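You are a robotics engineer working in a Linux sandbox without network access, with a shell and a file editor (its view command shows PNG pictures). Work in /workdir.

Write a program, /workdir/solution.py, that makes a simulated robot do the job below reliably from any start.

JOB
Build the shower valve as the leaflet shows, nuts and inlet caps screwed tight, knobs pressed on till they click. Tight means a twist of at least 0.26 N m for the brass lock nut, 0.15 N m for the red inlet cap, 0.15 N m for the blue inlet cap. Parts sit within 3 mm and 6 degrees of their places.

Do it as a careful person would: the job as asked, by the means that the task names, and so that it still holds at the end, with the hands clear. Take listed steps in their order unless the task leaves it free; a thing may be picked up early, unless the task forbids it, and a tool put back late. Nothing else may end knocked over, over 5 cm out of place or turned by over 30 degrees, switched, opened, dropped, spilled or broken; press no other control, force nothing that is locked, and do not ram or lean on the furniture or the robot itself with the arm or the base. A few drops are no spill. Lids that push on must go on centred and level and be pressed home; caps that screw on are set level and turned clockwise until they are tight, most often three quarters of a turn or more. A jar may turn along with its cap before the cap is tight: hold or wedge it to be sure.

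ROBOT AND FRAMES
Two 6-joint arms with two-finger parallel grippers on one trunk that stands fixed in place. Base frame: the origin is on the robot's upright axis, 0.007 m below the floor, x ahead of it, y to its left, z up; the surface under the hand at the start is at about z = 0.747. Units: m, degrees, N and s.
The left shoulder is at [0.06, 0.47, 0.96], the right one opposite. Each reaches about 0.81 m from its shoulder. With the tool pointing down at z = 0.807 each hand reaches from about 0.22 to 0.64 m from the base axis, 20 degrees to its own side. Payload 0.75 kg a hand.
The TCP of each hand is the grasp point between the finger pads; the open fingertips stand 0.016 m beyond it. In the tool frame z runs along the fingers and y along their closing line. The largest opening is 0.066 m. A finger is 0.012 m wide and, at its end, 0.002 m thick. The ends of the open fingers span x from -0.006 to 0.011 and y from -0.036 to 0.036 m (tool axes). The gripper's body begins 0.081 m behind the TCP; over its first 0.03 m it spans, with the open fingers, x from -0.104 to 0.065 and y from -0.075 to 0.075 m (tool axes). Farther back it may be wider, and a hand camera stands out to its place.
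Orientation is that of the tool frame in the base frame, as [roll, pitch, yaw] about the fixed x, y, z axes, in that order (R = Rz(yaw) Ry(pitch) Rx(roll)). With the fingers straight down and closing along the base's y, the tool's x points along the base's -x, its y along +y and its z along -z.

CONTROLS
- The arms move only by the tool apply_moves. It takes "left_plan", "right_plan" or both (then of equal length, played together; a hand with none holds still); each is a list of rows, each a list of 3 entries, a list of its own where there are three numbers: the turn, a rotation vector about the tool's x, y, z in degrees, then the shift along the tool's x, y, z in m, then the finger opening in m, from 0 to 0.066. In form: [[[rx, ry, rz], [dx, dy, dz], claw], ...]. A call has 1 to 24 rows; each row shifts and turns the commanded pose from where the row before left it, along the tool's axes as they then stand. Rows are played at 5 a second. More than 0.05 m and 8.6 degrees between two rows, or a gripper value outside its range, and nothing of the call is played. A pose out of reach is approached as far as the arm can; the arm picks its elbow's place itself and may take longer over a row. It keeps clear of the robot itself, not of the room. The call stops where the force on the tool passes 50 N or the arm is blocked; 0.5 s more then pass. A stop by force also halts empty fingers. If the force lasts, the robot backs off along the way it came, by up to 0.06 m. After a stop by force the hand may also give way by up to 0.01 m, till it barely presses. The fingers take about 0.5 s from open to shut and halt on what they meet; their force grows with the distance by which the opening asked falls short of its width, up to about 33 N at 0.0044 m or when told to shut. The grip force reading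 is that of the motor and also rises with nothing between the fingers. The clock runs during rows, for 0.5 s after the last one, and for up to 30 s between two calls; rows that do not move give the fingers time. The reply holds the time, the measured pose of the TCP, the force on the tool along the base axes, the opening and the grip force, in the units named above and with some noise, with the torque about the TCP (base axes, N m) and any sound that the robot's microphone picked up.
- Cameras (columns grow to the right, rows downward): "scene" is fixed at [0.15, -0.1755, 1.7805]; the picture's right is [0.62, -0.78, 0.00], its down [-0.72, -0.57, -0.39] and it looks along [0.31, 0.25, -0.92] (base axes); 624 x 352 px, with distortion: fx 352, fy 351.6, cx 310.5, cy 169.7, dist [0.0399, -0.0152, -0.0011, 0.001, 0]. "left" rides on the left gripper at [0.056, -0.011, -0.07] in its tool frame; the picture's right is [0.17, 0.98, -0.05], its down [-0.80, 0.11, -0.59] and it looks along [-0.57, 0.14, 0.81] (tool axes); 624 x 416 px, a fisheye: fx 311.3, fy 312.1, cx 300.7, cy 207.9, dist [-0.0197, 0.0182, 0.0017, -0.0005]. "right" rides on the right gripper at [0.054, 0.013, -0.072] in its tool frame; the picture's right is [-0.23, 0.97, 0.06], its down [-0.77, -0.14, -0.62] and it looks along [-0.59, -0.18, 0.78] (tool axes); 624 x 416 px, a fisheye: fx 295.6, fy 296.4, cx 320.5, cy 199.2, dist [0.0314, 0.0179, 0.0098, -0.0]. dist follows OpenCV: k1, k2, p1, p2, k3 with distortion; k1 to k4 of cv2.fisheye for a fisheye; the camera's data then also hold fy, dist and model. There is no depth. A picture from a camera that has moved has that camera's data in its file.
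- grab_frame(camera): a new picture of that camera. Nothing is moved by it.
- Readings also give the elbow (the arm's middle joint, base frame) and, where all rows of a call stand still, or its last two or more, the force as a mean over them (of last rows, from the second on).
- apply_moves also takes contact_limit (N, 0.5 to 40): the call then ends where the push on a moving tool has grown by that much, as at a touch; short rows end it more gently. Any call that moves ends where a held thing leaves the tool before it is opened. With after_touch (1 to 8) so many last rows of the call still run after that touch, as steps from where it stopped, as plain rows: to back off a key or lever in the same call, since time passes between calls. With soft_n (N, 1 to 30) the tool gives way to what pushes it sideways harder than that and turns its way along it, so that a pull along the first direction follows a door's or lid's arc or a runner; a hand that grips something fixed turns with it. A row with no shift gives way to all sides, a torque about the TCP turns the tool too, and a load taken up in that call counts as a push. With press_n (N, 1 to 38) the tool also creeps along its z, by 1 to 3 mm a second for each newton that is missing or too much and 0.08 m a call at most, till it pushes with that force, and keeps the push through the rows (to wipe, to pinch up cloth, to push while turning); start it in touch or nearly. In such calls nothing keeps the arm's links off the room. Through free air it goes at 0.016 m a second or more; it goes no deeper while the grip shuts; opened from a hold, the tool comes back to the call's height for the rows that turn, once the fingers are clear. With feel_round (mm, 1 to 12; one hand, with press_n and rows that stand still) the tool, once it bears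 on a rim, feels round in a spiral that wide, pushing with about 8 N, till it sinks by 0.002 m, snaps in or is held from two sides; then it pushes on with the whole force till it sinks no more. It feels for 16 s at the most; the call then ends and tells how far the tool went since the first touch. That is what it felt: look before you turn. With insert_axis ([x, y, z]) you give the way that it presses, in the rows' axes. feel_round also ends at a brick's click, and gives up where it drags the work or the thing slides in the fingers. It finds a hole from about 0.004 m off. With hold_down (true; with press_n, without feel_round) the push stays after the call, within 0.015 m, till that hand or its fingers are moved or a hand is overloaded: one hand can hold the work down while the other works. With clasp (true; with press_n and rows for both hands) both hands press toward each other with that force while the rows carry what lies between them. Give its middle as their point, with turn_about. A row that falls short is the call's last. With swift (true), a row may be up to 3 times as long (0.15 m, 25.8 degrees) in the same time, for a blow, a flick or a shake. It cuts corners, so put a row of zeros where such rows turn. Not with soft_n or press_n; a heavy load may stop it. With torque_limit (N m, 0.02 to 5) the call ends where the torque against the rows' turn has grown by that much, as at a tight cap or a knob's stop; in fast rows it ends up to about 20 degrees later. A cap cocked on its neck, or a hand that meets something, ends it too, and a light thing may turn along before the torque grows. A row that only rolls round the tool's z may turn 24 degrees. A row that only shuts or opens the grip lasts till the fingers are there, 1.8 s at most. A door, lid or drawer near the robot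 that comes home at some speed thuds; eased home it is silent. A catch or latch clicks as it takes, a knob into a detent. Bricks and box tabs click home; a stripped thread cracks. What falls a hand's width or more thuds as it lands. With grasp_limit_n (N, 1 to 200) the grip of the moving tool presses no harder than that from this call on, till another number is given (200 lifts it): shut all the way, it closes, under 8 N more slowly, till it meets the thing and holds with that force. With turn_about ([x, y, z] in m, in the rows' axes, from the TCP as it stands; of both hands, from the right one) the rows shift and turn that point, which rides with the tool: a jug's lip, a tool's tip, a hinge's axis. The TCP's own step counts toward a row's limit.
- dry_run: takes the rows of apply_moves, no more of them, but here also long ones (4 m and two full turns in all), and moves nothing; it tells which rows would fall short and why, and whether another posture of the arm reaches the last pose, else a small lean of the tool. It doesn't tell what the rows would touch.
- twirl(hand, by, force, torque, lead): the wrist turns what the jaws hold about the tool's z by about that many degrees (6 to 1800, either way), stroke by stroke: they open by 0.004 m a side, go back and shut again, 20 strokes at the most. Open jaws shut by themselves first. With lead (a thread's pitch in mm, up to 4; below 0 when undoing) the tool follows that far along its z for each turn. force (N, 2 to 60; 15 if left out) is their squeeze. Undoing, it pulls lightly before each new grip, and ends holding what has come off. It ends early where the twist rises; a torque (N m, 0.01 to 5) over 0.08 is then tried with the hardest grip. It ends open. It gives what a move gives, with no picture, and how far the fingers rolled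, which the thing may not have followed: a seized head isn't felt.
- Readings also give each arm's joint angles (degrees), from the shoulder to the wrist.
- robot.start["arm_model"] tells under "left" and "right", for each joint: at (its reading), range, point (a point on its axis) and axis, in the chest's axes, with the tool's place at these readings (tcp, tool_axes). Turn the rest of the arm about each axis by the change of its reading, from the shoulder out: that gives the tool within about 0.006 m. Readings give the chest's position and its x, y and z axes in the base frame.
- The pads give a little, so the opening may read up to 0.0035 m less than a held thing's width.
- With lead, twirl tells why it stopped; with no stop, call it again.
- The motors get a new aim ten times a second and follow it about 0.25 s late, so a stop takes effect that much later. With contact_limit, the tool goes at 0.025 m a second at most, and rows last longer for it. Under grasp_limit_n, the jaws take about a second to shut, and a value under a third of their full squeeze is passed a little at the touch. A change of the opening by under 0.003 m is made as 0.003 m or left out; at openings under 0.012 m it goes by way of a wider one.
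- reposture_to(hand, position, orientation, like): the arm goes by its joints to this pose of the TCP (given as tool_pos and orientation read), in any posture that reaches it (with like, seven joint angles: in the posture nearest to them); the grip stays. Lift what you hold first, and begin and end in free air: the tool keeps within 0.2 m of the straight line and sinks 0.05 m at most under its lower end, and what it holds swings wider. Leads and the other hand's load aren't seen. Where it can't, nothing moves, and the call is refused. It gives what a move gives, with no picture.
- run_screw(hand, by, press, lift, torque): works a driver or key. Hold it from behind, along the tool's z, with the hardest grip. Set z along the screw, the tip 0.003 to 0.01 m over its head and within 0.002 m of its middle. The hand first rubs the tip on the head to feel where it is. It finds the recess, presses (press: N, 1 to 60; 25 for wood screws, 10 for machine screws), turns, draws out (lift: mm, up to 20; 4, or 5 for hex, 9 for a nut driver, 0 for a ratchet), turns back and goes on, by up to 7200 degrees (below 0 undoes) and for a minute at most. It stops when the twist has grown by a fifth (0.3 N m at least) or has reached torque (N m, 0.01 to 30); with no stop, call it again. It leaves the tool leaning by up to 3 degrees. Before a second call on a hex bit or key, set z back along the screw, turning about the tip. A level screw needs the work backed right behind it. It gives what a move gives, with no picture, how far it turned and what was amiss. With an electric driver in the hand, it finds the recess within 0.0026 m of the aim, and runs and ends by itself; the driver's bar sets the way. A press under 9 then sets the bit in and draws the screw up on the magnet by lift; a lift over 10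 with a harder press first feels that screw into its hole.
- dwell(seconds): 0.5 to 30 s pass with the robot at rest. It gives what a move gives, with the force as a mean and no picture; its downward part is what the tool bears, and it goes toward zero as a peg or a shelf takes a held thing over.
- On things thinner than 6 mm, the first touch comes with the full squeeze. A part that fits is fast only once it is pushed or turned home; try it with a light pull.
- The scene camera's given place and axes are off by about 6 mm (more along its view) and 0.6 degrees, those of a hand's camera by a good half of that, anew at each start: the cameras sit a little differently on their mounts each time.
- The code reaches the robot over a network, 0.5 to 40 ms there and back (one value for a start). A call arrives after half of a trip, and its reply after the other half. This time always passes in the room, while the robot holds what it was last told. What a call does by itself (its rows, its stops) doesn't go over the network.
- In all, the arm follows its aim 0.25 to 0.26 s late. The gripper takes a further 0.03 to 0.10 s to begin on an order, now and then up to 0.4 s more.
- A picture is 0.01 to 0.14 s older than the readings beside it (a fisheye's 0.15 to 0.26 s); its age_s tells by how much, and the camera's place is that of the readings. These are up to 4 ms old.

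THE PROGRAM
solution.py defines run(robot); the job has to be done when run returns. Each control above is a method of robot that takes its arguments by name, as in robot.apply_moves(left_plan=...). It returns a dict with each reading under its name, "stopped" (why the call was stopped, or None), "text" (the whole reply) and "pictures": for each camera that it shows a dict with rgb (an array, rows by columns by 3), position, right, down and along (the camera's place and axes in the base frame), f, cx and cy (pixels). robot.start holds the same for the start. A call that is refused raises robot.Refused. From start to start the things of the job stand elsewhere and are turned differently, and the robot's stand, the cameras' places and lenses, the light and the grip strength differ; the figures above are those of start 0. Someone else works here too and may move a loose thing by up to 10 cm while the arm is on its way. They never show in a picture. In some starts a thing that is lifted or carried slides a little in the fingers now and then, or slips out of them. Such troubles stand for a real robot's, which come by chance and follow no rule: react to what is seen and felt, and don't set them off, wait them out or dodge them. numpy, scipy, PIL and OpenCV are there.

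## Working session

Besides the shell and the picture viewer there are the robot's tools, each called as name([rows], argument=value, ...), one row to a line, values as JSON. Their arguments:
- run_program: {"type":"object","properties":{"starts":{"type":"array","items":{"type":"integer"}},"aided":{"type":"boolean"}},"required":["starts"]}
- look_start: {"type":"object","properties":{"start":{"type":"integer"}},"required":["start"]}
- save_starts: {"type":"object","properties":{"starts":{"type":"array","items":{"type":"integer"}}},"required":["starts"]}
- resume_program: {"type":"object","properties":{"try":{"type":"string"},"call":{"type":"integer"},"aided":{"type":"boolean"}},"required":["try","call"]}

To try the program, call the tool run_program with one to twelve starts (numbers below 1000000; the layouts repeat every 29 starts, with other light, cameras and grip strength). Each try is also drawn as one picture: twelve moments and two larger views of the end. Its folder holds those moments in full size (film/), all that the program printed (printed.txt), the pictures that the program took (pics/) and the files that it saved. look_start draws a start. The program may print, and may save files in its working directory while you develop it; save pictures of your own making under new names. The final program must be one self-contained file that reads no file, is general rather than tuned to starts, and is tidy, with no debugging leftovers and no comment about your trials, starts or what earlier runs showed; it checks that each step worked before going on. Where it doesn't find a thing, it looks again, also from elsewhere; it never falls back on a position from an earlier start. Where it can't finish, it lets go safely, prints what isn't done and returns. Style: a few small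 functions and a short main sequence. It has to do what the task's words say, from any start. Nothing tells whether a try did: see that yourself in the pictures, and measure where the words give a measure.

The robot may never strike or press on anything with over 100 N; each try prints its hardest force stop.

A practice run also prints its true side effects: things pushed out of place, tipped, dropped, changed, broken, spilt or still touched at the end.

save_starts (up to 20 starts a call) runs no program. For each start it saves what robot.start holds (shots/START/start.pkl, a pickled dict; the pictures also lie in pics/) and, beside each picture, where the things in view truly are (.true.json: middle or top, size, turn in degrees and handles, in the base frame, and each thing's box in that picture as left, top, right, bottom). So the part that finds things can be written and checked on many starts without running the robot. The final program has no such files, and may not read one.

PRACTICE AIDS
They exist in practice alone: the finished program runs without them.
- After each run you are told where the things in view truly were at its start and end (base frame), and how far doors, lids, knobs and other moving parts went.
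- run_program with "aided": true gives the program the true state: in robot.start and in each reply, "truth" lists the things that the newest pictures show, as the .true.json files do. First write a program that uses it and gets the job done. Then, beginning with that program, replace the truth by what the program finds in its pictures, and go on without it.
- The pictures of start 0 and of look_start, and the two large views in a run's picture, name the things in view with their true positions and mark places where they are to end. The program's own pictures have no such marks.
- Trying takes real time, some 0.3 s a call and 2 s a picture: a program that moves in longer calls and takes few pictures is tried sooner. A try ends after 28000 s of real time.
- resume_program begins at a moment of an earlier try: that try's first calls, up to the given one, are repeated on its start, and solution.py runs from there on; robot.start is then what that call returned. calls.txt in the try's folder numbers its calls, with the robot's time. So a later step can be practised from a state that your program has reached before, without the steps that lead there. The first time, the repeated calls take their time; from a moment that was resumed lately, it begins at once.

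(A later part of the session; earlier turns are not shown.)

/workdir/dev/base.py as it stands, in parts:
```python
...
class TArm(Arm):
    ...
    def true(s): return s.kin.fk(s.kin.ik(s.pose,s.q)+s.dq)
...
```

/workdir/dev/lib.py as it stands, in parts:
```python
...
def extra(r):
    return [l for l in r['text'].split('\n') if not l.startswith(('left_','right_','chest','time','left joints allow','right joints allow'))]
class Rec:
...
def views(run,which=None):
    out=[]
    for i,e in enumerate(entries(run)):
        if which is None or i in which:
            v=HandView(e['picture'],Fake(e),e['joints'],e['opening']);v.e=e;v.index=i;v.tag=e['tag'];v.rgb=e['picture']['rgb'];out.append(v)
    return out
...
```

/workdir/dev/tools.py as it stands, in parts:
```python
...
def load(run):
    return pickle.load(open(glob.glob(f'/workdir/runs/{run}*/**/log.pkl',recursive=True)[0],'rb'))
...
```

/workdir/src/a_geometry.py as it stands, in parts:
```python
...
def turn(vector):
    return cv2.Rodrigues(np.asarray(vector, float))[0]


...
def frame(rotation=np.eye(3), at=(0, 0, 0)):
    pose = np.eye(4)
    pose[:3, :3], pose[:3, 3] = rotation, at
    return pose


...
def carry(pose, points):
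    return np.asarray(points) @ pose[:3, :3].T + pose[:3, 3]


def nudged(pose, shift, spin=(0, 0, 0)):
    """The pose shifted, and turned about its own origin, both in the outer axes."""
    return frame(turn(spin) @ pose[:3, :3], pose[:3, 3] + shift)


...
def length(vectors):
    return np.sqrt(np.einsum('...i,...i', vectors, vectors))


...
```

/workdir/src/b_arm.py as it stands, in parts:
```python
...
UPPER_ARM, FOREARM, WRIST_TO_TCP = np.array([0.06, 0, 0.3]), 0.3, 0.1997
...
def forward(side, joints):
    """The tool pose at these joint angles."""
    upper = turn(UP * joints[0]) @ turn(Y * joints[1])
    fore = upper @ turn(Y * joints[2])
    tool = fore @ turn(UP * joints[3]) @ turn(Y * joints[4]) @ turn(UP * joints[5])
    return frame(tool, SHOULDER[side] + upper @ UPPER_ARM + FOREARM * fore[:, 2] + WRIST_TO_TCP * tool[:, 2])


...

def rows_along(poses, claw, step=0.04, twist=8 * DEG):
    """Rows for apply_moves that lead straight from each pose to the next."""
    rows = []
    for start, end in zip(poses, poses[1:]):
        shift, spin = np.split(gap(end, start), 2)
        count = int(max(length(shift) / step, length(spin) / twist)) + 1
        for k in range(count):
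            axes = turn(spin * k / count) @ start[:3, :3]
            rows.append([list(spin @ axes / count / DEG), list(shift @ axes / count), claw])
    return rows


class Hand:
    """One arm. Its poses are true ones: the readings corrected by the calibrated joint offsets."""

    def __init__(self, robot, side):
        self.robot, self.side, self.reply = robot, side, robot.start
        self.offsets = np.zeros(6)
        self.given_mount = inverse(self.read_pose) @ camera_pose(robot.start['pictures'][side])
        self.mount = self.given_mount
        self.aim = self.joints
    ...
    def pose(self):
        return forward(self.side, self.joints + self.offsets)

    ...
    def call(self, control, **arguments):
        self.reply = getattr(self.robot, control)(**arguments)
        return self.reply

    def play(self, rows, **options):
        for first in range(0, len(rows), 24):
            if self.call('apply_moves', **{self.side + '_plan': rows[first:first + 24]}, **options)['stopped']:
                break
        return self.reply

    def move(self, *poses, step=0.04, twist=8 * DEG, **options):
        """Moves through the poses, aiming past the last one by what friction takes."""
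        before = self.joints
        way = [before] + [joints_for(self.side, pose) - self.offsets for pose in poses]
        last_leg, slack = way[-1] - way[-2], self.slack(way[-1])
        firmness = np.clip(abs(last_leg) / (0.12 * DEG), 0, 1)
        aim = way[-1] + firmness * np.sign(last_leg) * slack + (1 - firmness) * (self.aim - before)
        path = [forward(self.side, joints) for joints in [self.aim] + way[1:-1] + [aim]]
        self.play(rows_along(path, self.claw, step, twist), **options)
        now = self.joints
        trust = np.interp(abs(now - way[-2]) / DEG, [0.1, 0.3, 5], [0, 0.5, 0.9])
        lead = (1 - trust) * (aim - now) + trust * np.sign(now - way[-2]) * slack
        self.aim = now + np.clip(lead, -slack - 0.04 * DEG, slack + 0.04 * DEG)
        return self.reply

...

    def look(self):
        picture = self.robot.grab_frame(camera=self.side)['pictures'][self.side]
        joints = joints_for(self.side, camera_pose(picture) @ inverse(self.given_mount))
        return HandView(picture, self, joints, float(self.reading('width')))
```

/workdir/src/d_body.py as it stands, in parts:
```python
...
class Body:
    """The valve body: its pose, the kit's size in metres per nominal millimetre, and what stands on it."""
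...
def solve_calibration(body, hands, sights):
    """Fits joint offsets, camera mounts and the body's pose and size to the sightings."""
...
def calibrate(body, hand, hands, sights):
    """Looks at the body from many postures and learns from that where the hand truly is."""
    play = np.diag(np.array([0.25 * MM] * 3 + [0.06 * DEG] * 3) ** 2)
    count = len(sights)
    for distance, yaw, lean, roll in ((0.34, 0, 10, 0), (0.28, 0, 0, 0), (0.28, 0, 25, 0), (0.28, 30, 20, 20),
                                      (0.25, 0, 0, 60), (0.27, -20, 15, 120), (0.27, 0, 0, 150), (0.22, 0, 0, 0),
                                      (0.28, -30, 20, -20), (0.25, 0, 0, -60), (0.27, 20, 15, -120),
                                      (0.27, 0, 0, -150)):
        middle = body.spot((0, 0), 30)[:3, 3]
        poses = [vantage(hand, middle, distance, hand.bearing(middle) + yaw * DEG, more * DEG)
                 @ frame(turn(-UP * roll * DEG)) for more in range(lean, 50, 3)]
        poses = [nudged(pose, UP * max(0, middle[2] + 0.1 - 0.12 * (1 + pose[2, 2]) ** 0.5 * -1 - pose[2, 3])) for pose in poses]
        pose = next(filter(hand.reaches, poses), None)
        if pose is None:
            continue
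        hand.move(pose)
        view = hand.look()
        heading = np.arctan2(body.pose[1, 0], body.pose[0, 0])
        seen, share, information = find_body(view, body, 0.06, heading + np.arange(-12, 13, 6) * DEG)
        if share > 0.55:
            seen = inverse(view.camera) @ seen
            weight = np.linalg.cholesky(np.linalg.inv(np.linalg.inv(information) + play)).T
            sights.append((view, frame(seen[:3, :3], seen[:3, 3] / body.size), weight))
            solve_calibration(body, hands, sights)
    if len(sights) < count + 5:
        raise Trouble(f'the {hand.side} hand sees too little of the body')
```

```bash
cd /workdir/dev && cat > t5.py <<'E'
from lib import *
import json
def truth(s):
    return json.load(open(f'/workdir/shots/{s%29}/pics/000_scene.true.json'))['things']
def loadcal(run,s):
    c=pickle.load(open(f'/workdir/tmp/cal{s}.pkl','rb'));V=views(f'{run}_start{s}')
    H={}
    for v in V: v.hand=H.setdefault(v.hand.side,v.hand)
    return Body(*c['body']),list(H.values()),[(V[i],a,w) for i,a,w in c['sights']]
if __name__=='__main__':
  for s in map(int,sys.argv[2:]):
    body,hands,sights=loadcal(sys.argv[1],s)
    t=time.time();solve_calibration(body,hands,sights);b=truth(s)[0]
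    print(s,round(time.time()-t,1),'err',body.pose[:3,3]*1000-np.r_[b['centre'][:2],b['foot_top_z'][0]]*1000,round(body.size*220e3/b['size'][0]/1000,4))
    for h in hands: print('  ',h.offsets/DEG,gap(h.mount,h.given_mount)/([MM]*3+[DEG]*3))
    E=[]
    for v,seen,w in sights:
        e=gap(v.camera @ frame(seen[:3, :3], seen[:3, 3] * body.size), body.pose);E.append(np.r_[e/([MM]*3+[DEG]*3),length(w@e)])
        if os.environ.get('V'): print('     ',v.hand.side[0],np.round(v.joints/DEG),E[-1],v.e['force'])
    print('   rms',np.sqrt((np.array(E)**2).mean(0)),len(E))
E
V=1 python3 t5.py 008 7 0
```

```text
7 0.6 err [-3.25 -3.01  5.1 ] 0.9936
   [-0.84  1.82 -3.96  3.65  5.04 -0.38] [-5.3   4.35  6.14 -0.19 -0.26 -0.01]
   [ 0.45 -0.32 -1.11 -1.55  2.76  1.23] [ 1.91  3.19  3.64 -0.05 -0.34 -0.01]
      l [-49.  35.  47.  -0.  88.  -1.] [-0.37  0.31  1.51 -0.04  0.05  0.16  4.21] [-5.9  6.5 -3.5]
      l [-45.  50.  30.  -4.  92.  -1.] [-1.25  0.14 -0.66 -0.05 -0.04 -0.34  6.64] [-7.8  6.8 -1.9]
      l [-45.  24.  87.  -3.  41.  -1.] [-3.17  4.6  -9.82  0.2   0.15  0.21 41.95] [ 4.3 -4.6  0.1]
      l [-55.  36.  69.  11.  59. -65.] [ 0.98 -1.04 -1.14  0.05 -0.01  1.71 20.92] [-3.5  6.  -0.2]
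      l [-44.  53.  33.  -4.  84. -60.] [ 4.34 -1.    4.19 -0.71  0.16  0.33 22.14] [-7.   6.6 -1.2]
      l [-39.  35.  64. -11.  64. -92.] [ 2.23  0.96  1.97  0.21  0.01  1.08 13.87] [ 6.1 -5.3  0.8]
      l [ -44.   43.   47.   -4.   78. -149.] [-0.53  0.8  -0.13  0.01 -0.2   0.06  3.72] [-6.9  6.2 -1.4]
      l [-44.  57.  28.  -4.  83.   0.] [-1.64  0.43 -1.91  0.24 -0.12 -1.13 16.47] [-6.1  5.6 -1. ]
      l [-44.  48.  42.  -4.  79.  61.] [-0.8  -1.34 -0.47  0.61 -0.38 -0.54 11.39] [-6.7  6.5 -1.3]
      l [-51.  36.  63.   4.  65.  92.] [ 1.33 -0.02  1.2   0.16  0.21  0.25  7.34] [ 4. -6.  0.]
      l [-45.  56.  20.  -4.  95. 150.] [-0.15 -1.94 -1.08  0.37  0.03 -0.82  7.39] [-1.7  0.5  1.1]
      r [45. 40. 46. -1. 85.  2.] [ 0.09  6.74 -2.55 -0.48  0.23  1.04 26.47] [-4.9 -5.2 -1.9]
      r [45. 61. 12.  1. 98.  2.] [ 1.4   1.85  1.18  0.11  0.06  0.09 10.03] [-2.1 -2.6 -0.7]
      r [45. 26. 84.  0. 44.  2.] [ 0.58 -2.09  2.16  0.58 -0.8   0.11 14.93] [ 3.3  4.5 -0.7]
      r [ 34.  33.  69.  16.  61. -65.] [-1.74 -0.9  -1.9  -0.68  0.52  1.81 18.63] [-4.3 -2.5 -0.9]
      r [ 44.  58.  23.   1.  89. -61.] [-2.13 -1.34 -3.74 -1.81  0.06  0.8  25.83] [-4.4 -5.7 -1.4]
      r [ 50.  43.  51.  -6.  72. -94.] [ 1.59 -0.44  2.98 -0.51 -0.29  1.16 16.45] [5.5 7.4 0.4]
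      r [  45.   51.   33.    1.   85. -150.] [ 0.81 -0.47 -0.4  -0.15  0.24  1.22 12.26] [-6.1 -5.3 -1.2]
      r [44. 54. 37.  1. 77. -1.] [-0.05 -1.3  -1.1  -0.11  0.55 -1.49 19.95] [-5.6 -6.   0. ]
      r [ 54.  38.  60. -13.  65.  63.] [-0.49 -1.74  3.15  0.39 -0.19 -1.46 21.68] [4.3 6.5 0.4]
      r [44. 57. 25.  1. 89. 60.] [-2.81 -3.45 -5.19  0.17  1.85 -0.55 29.67] [-4.8 -5.8 -1.2]
      r [39. 39. 56.  8. 70. 92.] [-0.56  1.63  3.26  0.82  0.69 -0.79 14.54] [7.  5.5 1. ]
      r [ 44.  50.  35.   1.  85. 149.] [-1.45  0.77 -1.06  0.18  0.66 -1.2  15.94] [-5.6 -6.3 -1.8]
   rms [ 1.69  2.15  3.07  0.54  0.51  0.96 18.81] 23
0 0.6 err [-6.2  -5.9  13.09] 0.9979
   [-0.67 -0.81 -0.71 -0.64  1.12  1.01] [-0.84  0.06 -0.12 -0.05  0.01  0.01]
   [ 1.08 -3.26  2.45 -0.31 -0.48  5.12] [ 0.44 -0.68  1.45 -0.13 -0.99  0.04]
      l [-53.  17.  81.   1.  73.  -3.] [ 1.75 -0.79 -6.11 -1.67 -1.    0.17 17.7 ] [ 3.7 -3.7  1.1]
      l [-50.  31.  65.   0.  82.  -2.] [ 1.91  1.84 -8.73  1.4   1.65  0.21 36.56] [-4.   5.3 -1.8]
      l [-50.  11. 108.   2.  38.  -1.] [-0.62  0.1   0.56 -1.56 -1.49 -0.02 21.7 ] [ 3.4 -2.3 -0.3]
      l [-63.  13.  96.  18.  55. -72.] [-1.12  0.05  0.14 -0.51  0.55  2.34 26.27] [-1.4  4.9 -0.5]
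      l [-51.  33.  65.   1.  81. -63.] [-0.81  3.33 -3.79  0.64  3.23  1.49 34.97] [-3.9  4.6 -1.2]
      l [-45.  15.  94.  -7.  58. -94.] [ 2.32 -0.12  3.88 -1.08  0.05  2.26 32.47] [ 3.5 -3.8  0.9]
      l [ -50.   33.   60.    0.   87. -151.] [-0.29 -0.39  0.1   0.19  0.75  1.61 18.65] [-3.7  5.6 -2.5]
      l [-49.  39.  59.  -0.  82.  -1.] [ 0.79 -3.09  0.87 -0.14  0.09 -2.74 37.31] [-1.2  1.7  0.2]
      l [-38.  11.  99. -16.  55.  67.] [-2.65 -0.48  1.77 -0.19 -0.05 -0.71 13.61] [ 4.1 -4.5  0.5]
      l [-50.  35.  58.   0.  86.  58.] [ 0.62  0.22  0.2   1.07  0.25 -0.15  9.48] [-5.4  4.3 -1.1]
      l [-57.  19.  87.   9.  62.  89.] [ 0.48 -1.67  3.27  0.2  -0.9  -1.9  27.1 ] [ 4.3 -5.2  1. ]
      l [-51.  33.  58.   0.  87. 148.] [ 0.38 -0.03  0.53  0.14  0.27 -0.39  4.93] [-5.1  6.2 -1.8]
      r [59. 29. 59. -1. 83.  4.] [-0.62  4.99 -3.37 -0.13 -0.28  1.35 21.81] [-3.7 -4.8 -3.4]
      r [58. 49. 24. -1. 99.  0.] [-0.57  0.15  0.87 -0.1  -0.24  0.04  4.03] [-13.6 -28.   11.4]
      r [ 52.  50.  33.  -1.  92. -68.] [ 5.26 -3.9  -1.7  -1.56 -0.15  0.34 28.16] [  0.6 -41.4   7.8]
      r [ 52.  48.  36.  -2.  89. -71.] [ 0.04  0.02  0.17 -0.18  0.06  0.14  1.96] [ 11.  -19.7  14.9]
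      r [  58.   48.   36.   -1.   92. -151.] [-3.79  1.41 -0.04 -0.97  0.03  2.08 23.56] [-2.1 -4.3 -2.5]
      r [ 59.  54.  33.   0.  90. -49.] [-0.23 -0.76  1.82 -0.27 -0.06  1.64 19.65] [-4.3 -6.1 -2.8]
      r [ 67.  33.  66. -15.  67.  60.] [-0.13 -1.75  0.09  0.79 -0.67 -1.21 15.43] [2.8 5.8 0. ]
      r [57. 49. 38. -0. 88. 57.] [ 2.04 -2.12 -4.32 -0.71  1.05 -1.11 23.59] [-5.  -7.6 -2.4]
      r [51. 33. 68.  7. 67. 89.] [ 0.17  0.83 -0.49 -0.08 -0.03 -1.1  11.2 ] [ 4.8  5.5 -0.4]
      r [ 57.  48.  36.   0.  91. 147.] [ 2.6  -1.22 -0.72 -1.19 -0.03 -1.58 20.61] [-4.7 -7.7 -1.9]
   rms [ 1.87  1.91  2.98  0.86  0.95  1.39 22.8 ] 22
```

```bash
cd /workdir && python3 - <<'E'
import re
def sub(f,a,b):
    s=open(f).read();assert a in s,(f,a);open(f,'w').write(s.replace(a,b))
f='src/b_arm.py'
s=open(f).read()
i=s.index('def rows_along');j=s.index('class Hand')
s=s[:i]+'''def path_between(side, start, end, step, twist):
    """Tool poses from one posture to another: the wrist goes straight and its joints turn evenly."""
    first, last = forward(side, start), forward(side, end)
    count = int(max(length(gap(last, first)[:3]) / step, length(end - start) / twist)) + 1
    wrists = np.linspace(*(carry(pose, -WRIST_TO_TCP * UP) for pose in (first, last)), count + 1)
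    turns = [forward(side, joints)[:3, :3] for joints in np.linspace(start, end, count + 1)]
    return [frame(axes, wrist + WRIST_TO_TCP * axes[:, 2]) for axes, wrist in zip(turns, wrists)]


def rows_along(poses, claw):
    """Rows for apply_moves that lead from each pose to the next."""
    rows = []
    for start, end in zip(poses, poses[1:]):
        shift, spin = np.split(gap(end, start), 2)
        count = int(max(length(shift) / 0.049, length(spin) / (8.5 * DEG))) + 1
        for k in range(count):
            axes = turn(spin * k / count) @ start[:3, :3]
            rows.append([list(spin @ axes / count / DEG), list(shift @ axes / count), claw])
    return rows


'''+s[j:]
open(f,'w').write(s)
sub(f,'''        path = [forward(self.side, joints) for joints in [self.aim] + way[1:-1] + [aim]]
        self.play(rows_along(path, self.claw, step, twist), **options)
''','''        legs = itertools.pairwise([self.aim] + way[1:-1] + [aim])
        self.play([row for leg in legs for row in rows_along(path_between(self.side, *leg, step, twist), self.claw)],
                  **options)
''')
sub(f,'''    def look(self):
''','''    def look(self):
        self.call('dwell', seconds=0.5)
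''')
sub('src/d_body.py','''        poses = [nudged(pose, UP * max(0, middle[2] + 0.1 - 0.12 * (1 + pose[2, 2]) ** 0.5 * -1 - pose[2, 3])) for pose in poses]
''','''        poses = [nudged(pose, UP * max(0, middle[2] + 0.11 - pose[2, 3])) for pose in poses]
''')
E
cat > dev/ed.py <<'E'
def sub(f,a,b):
    f='/workdir/'+f;s=open(f).read();assert s.count(a)==1,(f,s.count(a),a);open(f,'w').write(s.replace(a,b))
def between(f,a,b,new):
    f='/workdir/'+f;s=open(f).read();i=s.index(a);j=s.index(b,i+1) if b else len(s);open(f,'w').write(s[:i]+new+s[j:])
E
sed -i "s/'right joints allow'))/'right joints allow','stops so far'))/" dev/lib.py
```

```text
(no output)
```

run_program(starts=[0,7,10])

```text
start 0: the program ran to its end; ended at 116 s after 80 calls; force stops 0; side effects: none; picture: runs/009_start0/film.png
truly, at the start (base frame, m): shower valve body middle [0.425, 0.056, 0.775], turned -16.0 degrees; flow cartridge middle [0.682, 0.405, 0.784], turned -157.0 degrees; chrome sleeve middle [0.416, -0.236, 0.778], turned 49.0 degrees; trim ring middle [0.357, -0.177, 0.76], turned -148.0 degrees; thermostat cartridge middle [0.635, 0.36, 0.792], turned -172.0 degrees; chrome sleeve middle [0.642, -0.321, 0.769], turned 0.0 degrees; trim ring middle [0.314, -0.253, 0.76], turned -167.0 degrees; flow cartridge middle [0.657, 0.249, 0.784], turned -14.0 degrees; chrome sleeve middle [0.49, -0.384, 0.778], turned 104.0 degrees; trim ring middle [0.3, -0.323, 0.76], turned -73.0 degrees; temperature stop ring middle [0.417, 0.398, 0.761], turned -18.0 degrees; inlet strainer middle [0.465, 0.261, 0.775], turned 91.0 degrees; inlet strainer middle [0.486, 0.364, 0.775], turned 51.0 degrees; brass lock nut middle [0.441, 0.307, 0.763], turned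 52.0 degrees; flow knob middle [0.47, -0.185, 0.769], turned 83.0 degrees; brass lock nut middle [0.4, 0.243, 0.763], turned -112.0 degrees
truly, at the end (base frame, m): shower valve body middle [0.425, 0.056, 0.775], turned -16.0 degrees; flow cartridge middle [0.682, 0.405, 0.784], turned -157.0 degrees; chrome sleeve middle [0.416, -0.236, 0.778], turned 49.0 degrees; trim ring middle [0.357, -0.177, 0.76], turned -148.0 degrees; thermostat cartridge middle [0.635, 0.36, 0.792], turned -172.0 degrees; chrome sleeve middle [0.642, -0.321, 0.769], turned 0.0 degrees; trim ring middle [0.314, -0.253, 0.76], turned -167.0 degrees; flow cartridge middle [0.657, 0.249, 0.784], turned -14.0 degrees; chrome sleeve middle [0.49, -0.384, 0.778], turned 104.0 degrees; trim ring middle [0.3, -0.323, 0.76], turned -73.0 degrees; temperature stop ring middle [0.417, 0.398, 0.761], turned -18.0 degrees; inlet strainer middle [0.465, 0.261, 0.775], turned 91.0 degrees; inlet strainer middle [0.486, 0.364, 0.775], turned 51.0 degrees; brass lock nut middle [0.441, 0.307, 0.763], turned 52.0 degrees; flow knob middle [0.47, -0.185, 0.769], turned 83.0 degrees; brass lock nut middle [0.4, 0.243, 0.763], turned -112.0 degrees
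12 22 [429.53  56.65 749.6 ] 218.27584253404194 13.462669094

start 7: the program ran to its end; ended at 117 s after 80 calls; force stops 0; side effects: none; picture: runs/009_start7/film.png
truly, at the start (base frame, m): shower valve body middle [0.543, -0.003, 0.77], turned 173.0 degrees; flow cartridge middle [0.597, 0.347, 0.788], turned 115.0 degrees; chrome sleeve middle [0.716, -0.337, 0.763], turned 167.0 degrees; trim ring middle [0.408, -0.124, 0.751], turned 153.0 degrees; thermostat cartridge middle [0.773, 0.411, 0.779], turned 97.0 degrees; chrome sleeve middle [0.497, -0.252, 0.772], turned 35.0 degrees; trim ring middle [0.393, -0.22, 0.753], turned 179.0 degrees; flow cartridge middle [0.757, 0.321, 0.779], turned 132.0 degrees; chrome sleeve middle [0.614, -0.415, 0.763], turned -160.0 degrees; trim ring middle [0.383, -0.323, 0.753], turned -169.0 degrees; temperature stop ring middle [0.506, 0.231, 0.754], turned -148.0 degrees; inlet strainer middle [0.409, 0.253, 0.77], turned 130.0 degrees; inlet strainer middle [0.405, 0.424, 0.77], turned 140.0 degrees; brass lock nut middle [0.449, 0.319, 0.756], turned 128.0 degrees; flow knob middle [0.508, -0.18, 0.762], turned -165.0 degrees; brass lock nut middle [0.549, 0.413, 0.756], turned 44.0 degrees
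truly, at the end (base frame, m): shower valve body middle [0.543, -0.003, 0.77], turned 173.0 degrees; flow cartridge middle [0.597, 0.347, 0.788], turned 115.0 degrees; chrome sleeve middle [0.716, -0.337, 0.763], turned 167.0 degrees; trim ring middle [0.408, -0.124, 0.751], turned 153.0 degrees; thermostat cartridge middle [0.773, 0.411, 0.779], turned 97.0 degrees; chrome sleeve middle [0.497, -0.252, 0.772], turned 35.0 degrees; trim ring middle [0.393, -0.22, 0.753], turned 179.0 degrees; flow cartridge middle [0.757, 0.321, 0.779], turned 132.0 degrees; chrome sleeve middle [0.614, -0.415, 0.763], turned -160.0 degrees; trim ring middle [0.383, -0.323, 0.753], turned -169.0 degrees; temperature stop ring middle [0.506, 0.231, 0.754], turned -148.0 degrees; inlet strainer middle [0.409, 0.253, 0.77], turned 130.0 degrees; inlet strainer middle [0.405, 0.424, 0.77], turned 140.0 degrees; brass lock nut middle [0.449, 0.319, 0.756], turned 128.0 degrees; flow knob middle [0.508, -0.18, 0.762], turned -165.0 degrees; brass lock nut middle [0.549, 0.413, 0.756], turned 44.0 degrees
11 23 [539.32  -2.17 740.62] 242.3824189132218 14.639735866

start 10: the program ran to its end; ended at 114 s after 80 calls; force stops 0; side effects: none; picture: runs/009_start10/film.png
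truly, at the start (base frame, m): shower valve body middle [0.426, -0.038, 0.779], turned -119.0 degrees; flow cartridge middle [0.653, 0.304, 0.797], turned 60.0 degrees; chrome sleeve middle [0.518, -0.237, 0.781], turned -62.0 degrees; trim ring middle [0.352, -0.204, 0.762], turned -149.0 degrees; thermostat cartridge middle [0.639, 0.196, 0.797], turned 102.0 degrees; chrome sleeve middle [0.527, -0.391, 0.781], turned -133.0 degrees; trim ring middle [0.352, -0.302, 0.762], turned 70.0 degrees; flow cartridge middle [0.754, 0.183, 0.788], turned -83.0 degrees; chrome sleeve middle [0.51, -0.518, 0.772], turned -74.0 degrees; trim ring middle [0.319, -0.413, 0.762], turned 49.0 degrees; temperature stop ring middle [0.488, 0.208, 0.763], turned 176.0 degrees; inlet strainer middle [0.466, 0.313, 0.779], turned -2.0 degrees; inlet strainer middle [0.503, 0.108, 0.77], turned -163.0 degrees; brass lock nut middle [0.575, 0.333, 0.766], turned -110.0 degrees; flow knob middle [0.444, -0.221, 0.771], turned -9.0 degrees; brass lock nut middle [0.561, 0.258, 0.766], turned -10.0 degrees
truly, at the end (base frame, m): shower valve body middle [0.426, -0.038, 0.779], turned -119.0 degrees; flow cartridge middle [0.653, 0.304, 0.797], turned 60.0 degrees; chrome sleeve middle [0.518, -0.237, 0.781], turned -62.0 degrees; trim ring middle [0.352, -0.204, 0.762], turned -149.0 degrees; thermostat cartridge middle [0.639, 0.196, 0.797], turned 102.0 degrees; chrome sleeve middle [0.527, -0.391, 0.781], turned -133.0 degrees; trim ring middle [0.352, -0.302, 0.762], turned 70.0 degrees; flow cartridge middle [0.754, 0.183, 0.788], turned -83.0 degrees; chrome sleeve middle [0.51, -0.518, 0.772], turned -74.0 degrees; trim ring middle [0.319, -0.413, 0.762], turned 49.0 degrees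; temperature stop ring middle [0.488, 0.208, 0.763], turned 176.0 degrees; inlet strainer middle [0.466, 0.313, 0.779], turned -2.0 degrees; inlet strainer middle [0.503, 0.108, 0.77], turned -163.0 degrees; brass lock nut middle [0.575, 0.333, 0.766], turned -110.0 degrees; flow knob middle [0.444, -0.221, 0.771], turned -9.0 degrees; brass lock nut middle [0.561, 0.258, 0.766], turned -10.0 degrees
10 21 [436.06 -37.75 749.71] 236.35697775619187 12.447039258
```

```bash
cd /workdir/dev && V=1 python3 t5.py 009 7; python3 t5.py 009 0 10
```

```text
7 0.7 err [-3.68  0.83  1.62] 1.0016
   [-0.77  1.05 -1.53  3.79  3.53 -0.94] [-5.81  4.25  1.7  -0.15 -0.19 -0.02]
   [ 0.63  0.19 -0.43 -1.39  1.27  1.02] [ 1.28  3.42 -2.46 -0.11 -0.56 -0.01]
      l [-48.  34.  48.   0.  88.  -1.] [-0.45  1.55  0.63  0.06  0.09  0.17  5.72] [-6.2  6.3 -3.2]
      l [-45.  49.  31.  -4.  91.  -1.] [-0.25 -0.09 -0.33  0.16 -0.   -0.17  2.75] [-8.3  7.3 -1.7]
      l [-45.  24.  88.  -3.  40.  -1.] [ 0.97 -0.68  0.63 -0.21 -0.    0.14  5.09] [ 4.4 -4.8 -0.7]
      l [-55.  34.  68.  11.  61. -65.] [-0.02 -0.02  0.37 -0.08 -0.13  0.38  4.65] [-4.1  6.  -1.6]
      l [-44.  55.  26.  -4.  90. -60.] [ 0.81 -1.64 -0.82  0.28 -0.14 -0.35  8.44] [ 1.5 -1.3  1.6]
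      l [-39.  35.  63. -11.  65. -93.] [-0.12  1.44  0.33  0.39  0.06  0.17  5.54] [ 6.3 -6.2  0.6]
      l [ -45.   52.   30.   -3.   90. -151.] [ 0.35 -0.46 -0.38  0.16 -0.44 -0.28  3.64] [-7.2  7.1 -2. ]
      l [-44.  54.  36.  -4.  79.   0.] [-0.94  1.27 -0.33 -0.02  0.06 -0.04  6.06] [ 2.1 -1.7  1.6]
      l [-44.  54.  28.  -3.  89.  60.] [ 0.03 -1.27 -0.51  0.08  0.08 -0.27  5.61] [-7.8  7.7 -2.7]
      l [-51.  37.  60.   4.  66.  93.] [-0.63  1.28  1.49  0.17  0.    0.23  5.34] [ 5.9 -5.8  0.2]
      l [-45.  52.  29.  -4.  90. 150.] [ 0.03 -0.83 -0.41  0.34 -0.02 -0.42  3.82] [-6.6  6.8 -2.2]
      r [46. 43. 35. -0. 93.  2.] [ 0.07  0.02 -0.19 -0.02 -0.05 -0.01  0.5 ] [-5.9 -6.5 -2.9]
      r [45. 49. 35.  1. 86. -0.] [-0.19 -0.29  0.56 -0.1   0.07  0.02  1.58] [-1.7 -1.4  0.8]
      r [44. 25. 84.  1. 45. -0.] [ 0.09 -0.28  0.29 -0.23  0.03 -0.07  2.16] [4.2 4.1 0.4]
      r [ 34.  36.  64.  15.  65. -64.] [-0.11 -0.29 -0.04 -0.11  0.04  0.09  1.49] [-6.2 -3.3 -0.8]
      r [ 44.  58.  23.   1.  90. -61.] [ 0.2   0.36  0.3  -0.03  0.06  0.08  2.23] [-5.4 -5.3 -1.1]
      r [ 50.  41.  53.  -6.  71. -94.] [-0.12 -0.07  0.22 -0.02  0.12  0.01  1.24] [5.6 6.2 0.9]
      r [  44.   50.   34.    1.   86. -151.] [ 0.03 -0.02 -0.46  0.08  0.05  0.06  1.38] [-5.9 -6.  -2.3]
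      r [44. 53. 38.  2. 77. -2.] [-0.48  0.17  0.13 -0.03  0.   -0.    1.91] [-2.7 -2.7  0.9]
      r [ 54.  37.  61. -13.  66.  63.] [ 0.15 -0.09 -0.12  0.2  -0.14 -0.11  2.49] [ 4.7  6.1 -0.1]
      r [44. 54. 30.  1. 86. 59.] [-0.   -0.13 -0.24  0.14 -0.11 -0.02  1.76] [-6.7 -5.8 -2. ]
      r [39. 40. 55.  8. 71. 93.] [0.09 0.05 0.06 0.07 0.07 0.02 0.79] [ 6.2  5.7 -0.1]
      r [ 44.  49.  35.   2.  85. 149.] [ 0.07  0.16 -0.41  0.16  0.    0.02  1.93] [-3.6 -2.5 -1.3]
   rms [0.4  0.78 0.5  0.17 0.12 0.19 3.9 ] 23
0 0.8 err [4.53 0.65 2.6 ] 0.9967
   [ 0.55 -0.01 -0.37 -0.53  0.11  0.5 ] [-0.63  0.15  3.12 -0.1  -0.19  0.  ]
   [-0.12 -0.29 -0.31  0.69 -1.03  2.18] [-2.71 -2.21 -1.95  0.03 -0.51  0.03]
   rms [0.14 0.22 0.26 0.12 0.09 0.06 1.62] 22
10 0.6 err [10.06  0.25  1.71] 0.9973
   [-0.2  -0.19 -0.    1.03 -2.35  1.21] [-2.66  0.68  2.32 -0.09 -0.15  0.01]
   [-0.61 -0.04 -0.39  1.49 -2.04  5.16] [ 1.8   1.29 -4.85  0.03  0.03  0.03]
   rms [0.15 0.13 0.23 0.06 0.11 0.04 1.37] 21
```

```bash
cd /workdir; ls; ls src dev runs; cat src/a_geometry.py src/b_arm.py
```

```text
dev
pics
runs
shots
solution.py
src
start0
tmp
dev:
__pycache__
base.py
ed.py
edge.py
lib.py
sfm.py
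t1.py
t2.py
t3.py
t4.py
t5.py
tools.py

runs:
003_start7
004_start0
005_start0
006_start0
007_start0
007_start1
008_start0
008_start10
008_start3
008_start7
009_start0
009_start10
009_start7

src:
a_geometry.py
b_arm.py
c_view.py
d_body.py
"""Builds the shower valve of the leaflet with two soft arms and their hand cameras."""
import itertools
from dataclasses import dataclass, replace
from functools import cached_property, lru_cache

import cv2
import numpy as np
from scipy.optimize import least_squares
from scipy.spatial.transform import Rotation

MM, DEG = 0.001, np.pi / 180
X, Y, UP = np.eye(3)


class Trouble(Exception):
    """A step did not work."""


# ---------------------------------------------------------------- geometry

def turn(vector):
    return cv2.Rodrigues(np.asarray(vector, float))[0]


def turn_of(rotation):
    return Rotation.from_matrix(rotation[:3, :3]).as_rotvec()


def frame(rotation=np.eye(3), at=(0, 0, 0)):
    pose = np.eye(4)
    pose[:3, :3], pose[:3, 3] = rotation, at
    return pose


def inverse(pose):
    return frame(pose[:3, :3].T, -pose[:3, :3].T @ pose[:3, 3])


def carry(pose, points):
    return np.asarray(points) @ pose[:3, :3].T + pose[:3, 3]


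def nudged(pose, shift, spin=(0, 0, 0)):
    """The pose shifted, and turned about its own origin, both in the outer axes."""
    return frame(turn(spin) @ pose[:3, :3], pose[:3, 3] + shift)


def gap(pose, other):
    """The shift and turn that lead from the other pose to this one."""
    return np.r_[pose[:3, 3] - other[:3, 3], turn_of(pose[:3, :3] @ other[:3, :3].T)]


def length(vectors):
    return np.sqrt(np.einsum('...i,...i', vectors, vectors))


def unit(vectors):
    return vectors / (length(vectors)[..., None] + 1e-12)


def swing(a, b):
    """The shortest turn from direction a to direction b."""
    axis = np.cross(a, b)
    return unit(axis) * np.arctan2(length(axis), a @ b)


def tilt(pose):
    return np.arccos(np.clip(pose[2, 2], -1, 1))


def pointing(at, yaw, lean=0.0):
    """A tool pose with the fingers down, then swung by lean toward the direction yaw."""
    return frame(turn(UP * yaw) @ turn(Y * (np.pi - lean)), at)


# ---------------------------------------------------------------- arms

SHOULDER = {'left': np.array([0.06, 0.47, 0.96]), 'right': np.array([0.06, -0.47, 0.96])}
UPPER_ARM, FOREARM, WRIST_TO_TCP = np.array([0.06, 0, 0.3]), 0.3, 0.1997
JOINT_RANGE = np.array([[-120, -100, 22, -100, 12, -168], [120, 66, 172, 100, 122, 168]]) * DEG
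OPEN, FINGERTIP = 0.066, 0.016


def forward(side, joints):
    """The tool pose at these joint angles."""
    upper = turn(UP * joints[0]) @ turn(Y * joints[1])
    fore = upper @ turn(Y * joints[2])
    tool = fore @ turn(UP * joints[3]) @ turn(Y * joints[4]) @ turn(UP * joints[5])
    return frame(tool, SHOULDER[side] + upper @ UPPER_ARM + FOREARM * fore[:, 2] + WRIST_TO_TCP * tool[:, 2])


def joints_for(side, pose):
    """The joint angles for a tool pose; the arm is stretched where the pose is too far."""
    wrist = pose[:3, 3] - WRIST_TO_TCP * pose[:3, 2] - SHOULDER[side]
    upper, crank = length(UPPER_ARM), np.arctan2(UPPER_ARM[0], UPPER_ARM[2])
    bend = np.arccos(np.clip((wrist @ wrist - upper ** 2 - FOREARM ** 2) / (2 * upper * FOREARM), -1, 1))
    waist = np.arctan2(wrist[1], wrist[0])
    lift = (np.arctan2(length(wrist[:2]), wrist[2]) - crank
            - np.arctan2(FOREARM * np.sin(bend), upper + FOREARM * np.cos(bend)))
    rest = (turn(UP * waist) @ turn(Y * (lift + bend + crank))).T @ pose[:3, :3]
    return np.array([waist, lift, bend + crank, np.arctan2(rest[1, 2], rest[0, 2]),
                     np.arccos(np.clip(rest[2, 2], -1, 1)), np.arctan2(rest[2, 1], -rest[2, 0])])


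def path_between(side, start, end, step, twist):
    """Tool poses from one posture to another: the wrist goes straight and its joints turn evenly."""
    first, last = forward(side, start), forward(side, end)
    count = int(max(length(gap(last, first)[:3]) / step, length(end - start) / twist)) + 1
    wrists = np.linspace(*(carry(pose, -WRIST_TO_TCP * UP) for pose in (first, last)), count + 1)
    turns = [forward(side, joints)[:3, :3] for joints in np.linspace(start, end, count + 1)]
    return [frame(axes, wrist + WRIST_TO_TCP * axes[:, 2]) for axes, wrist in zip(turns, wrists)]


def rows_along(poses, claw):
    """Rows for apply_moves that lead from each pose to the next."""
    rows = []
    for start, end in zip(poses, poses[1:]):
        shift, spin = np.split(gap(end, start), 2)
        count = int(max(length(shift) / 0.049, length(spin) / (8.5 * DEG))) + 1
        for k in range(count):
            axes = turn(spin * k / count) @ start[:3, :3]
            rows.append([list(spin @ axes / count / DEG), list(shift @ axes / count), claw])
    return rows


class Hand:
    """One arm. Its poses are true ones: the readings corrected by the calibrated joint offsets."""

    def __init__(self, robot, side):
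        self.robot, self.side, self.reply = robot, side, robot.start
        self.offsets = np.zeros(6)
        self.given_mount = inverse(self.read_pose) @ camera_pose(robot.start['pictures'][side])
        self.mount = self.given_mount
        self.aim = self.joints
        self.claw = OPEN

    def reading(self, name):
        return np.array(self.reply[f'{self.side}_{name}'])

    @property
    def read_pose(self):
        rotation = Rotation.from_euler('xyz', self.reading('orientation'), degrees=True)
        return frame(rotation.as_matrix(), self.reading('tool_pos'))

    @property
    def joints(self):
        return joints_for(self.side, self.read_pose)

    @property
    def pose(self):
        return forward(self.side, self.joints + self.offsets)

    def bearing(self, point):
        """The direction from the shoulder to a point."""
        return np.arctan2(*(point[:2] - SHOULDER[self.side][:2])[::-1])

    def reaches(self, *poses):
        joints = np.array([joints_for(self.side, pose) for pose in poses])
        return bool(((joints > JOINT_RANGE[0]) & (joints < JOINT_RANGE[1])).all())

    def slack(self, joints):
        """How far the aim of each joint has to lead it before it overcomes its friction."""
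        stretch = length((forward(self.side, joints)[:3, 3] - SHOULDER[self.side])[:2])
        return np.array([0.08, 0.15 + 1.8 * stretch, 0.42, 0.1, 0.2, 0.1]) * DEG

    def call(self, control, **arguments):
        self.reply = getattr(self.robot, control)(**arguments)
        return self.reply

    def play(self, rows, **options):
        for first in range(0, len(rows), 24):
            if self.call('apply_moves', **{self.side + '_plan': rows[first:first + 24]}, **options)['stopped']:
                break
        return self.reply

    def move(self, *poses, step=0.04, twist=8 * DEG, **options):
        """Moves through the poses, aiming past the last one by what friction takes."""
        before = self.joints
        way = [before] + [joints_for(self.side, pose) - self.offsets for pose in poses]
        last_leg, slack = way[-1] - way[-2], self.slack(way[-1])
        firmness = np.clip(abs(last_leg) / (0.12 * DEG), 0, 1)
        aim = way[-1] + firmness * np.sign(last_leg) * slack + (1 - firmness) * (self.aim - before)
        legs = itertools.pairwise([self.aim] + way[1:-1] + [aim])
        self.play([row for leg in legs for row in rows_along(path_between(self.side, *leg, step, twist), self.claw)],
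                  **options)
        now = self.joints
        trust = np.interp(abs(now - way[-2]) / DEG, [0.1, 0.3, 5], [0, 0.5, 0.9])
        lead = (1 - trust) * (aim - now) + trust * np.sign(now - way[-2]) * slack
        self.aim = now + np.clip(lead, -slack - 0.04 * DEG, slack + 0.04 * DEG)
        return self.reply

    def settle(self, pose, within=0.7 * MM, height=1.5 * MM, tries=8):
        """Repeats small moves until the TCP rests at the pose."""
        for _ in range(tries):
            miss = gap(pose, self.pose)
            if length(miss[:2]) < within and abs(miss[2]) < height and length(miss[3:]) < 1 * DEG:
                return
            self.move(pose, step=0.01)

    def grip(self, opening, **options):
        self.claw = float(np.clip(opening, 0, OPEN))
        self.play([[[0, 0, 0], [0, 0, 0], self.claw]] * 2, **options)

    def look(self):
        self.call('dwell', seconds=0.5)
        picture = self.robot.grab_frame(camera=self.side)['pictures'][self.side]
        joints = joints_for(self.side, camera_pose(picture) @ inverse(self.given_mount))
        return HandView(picture, self, joints, float(self.reading('width')))
```

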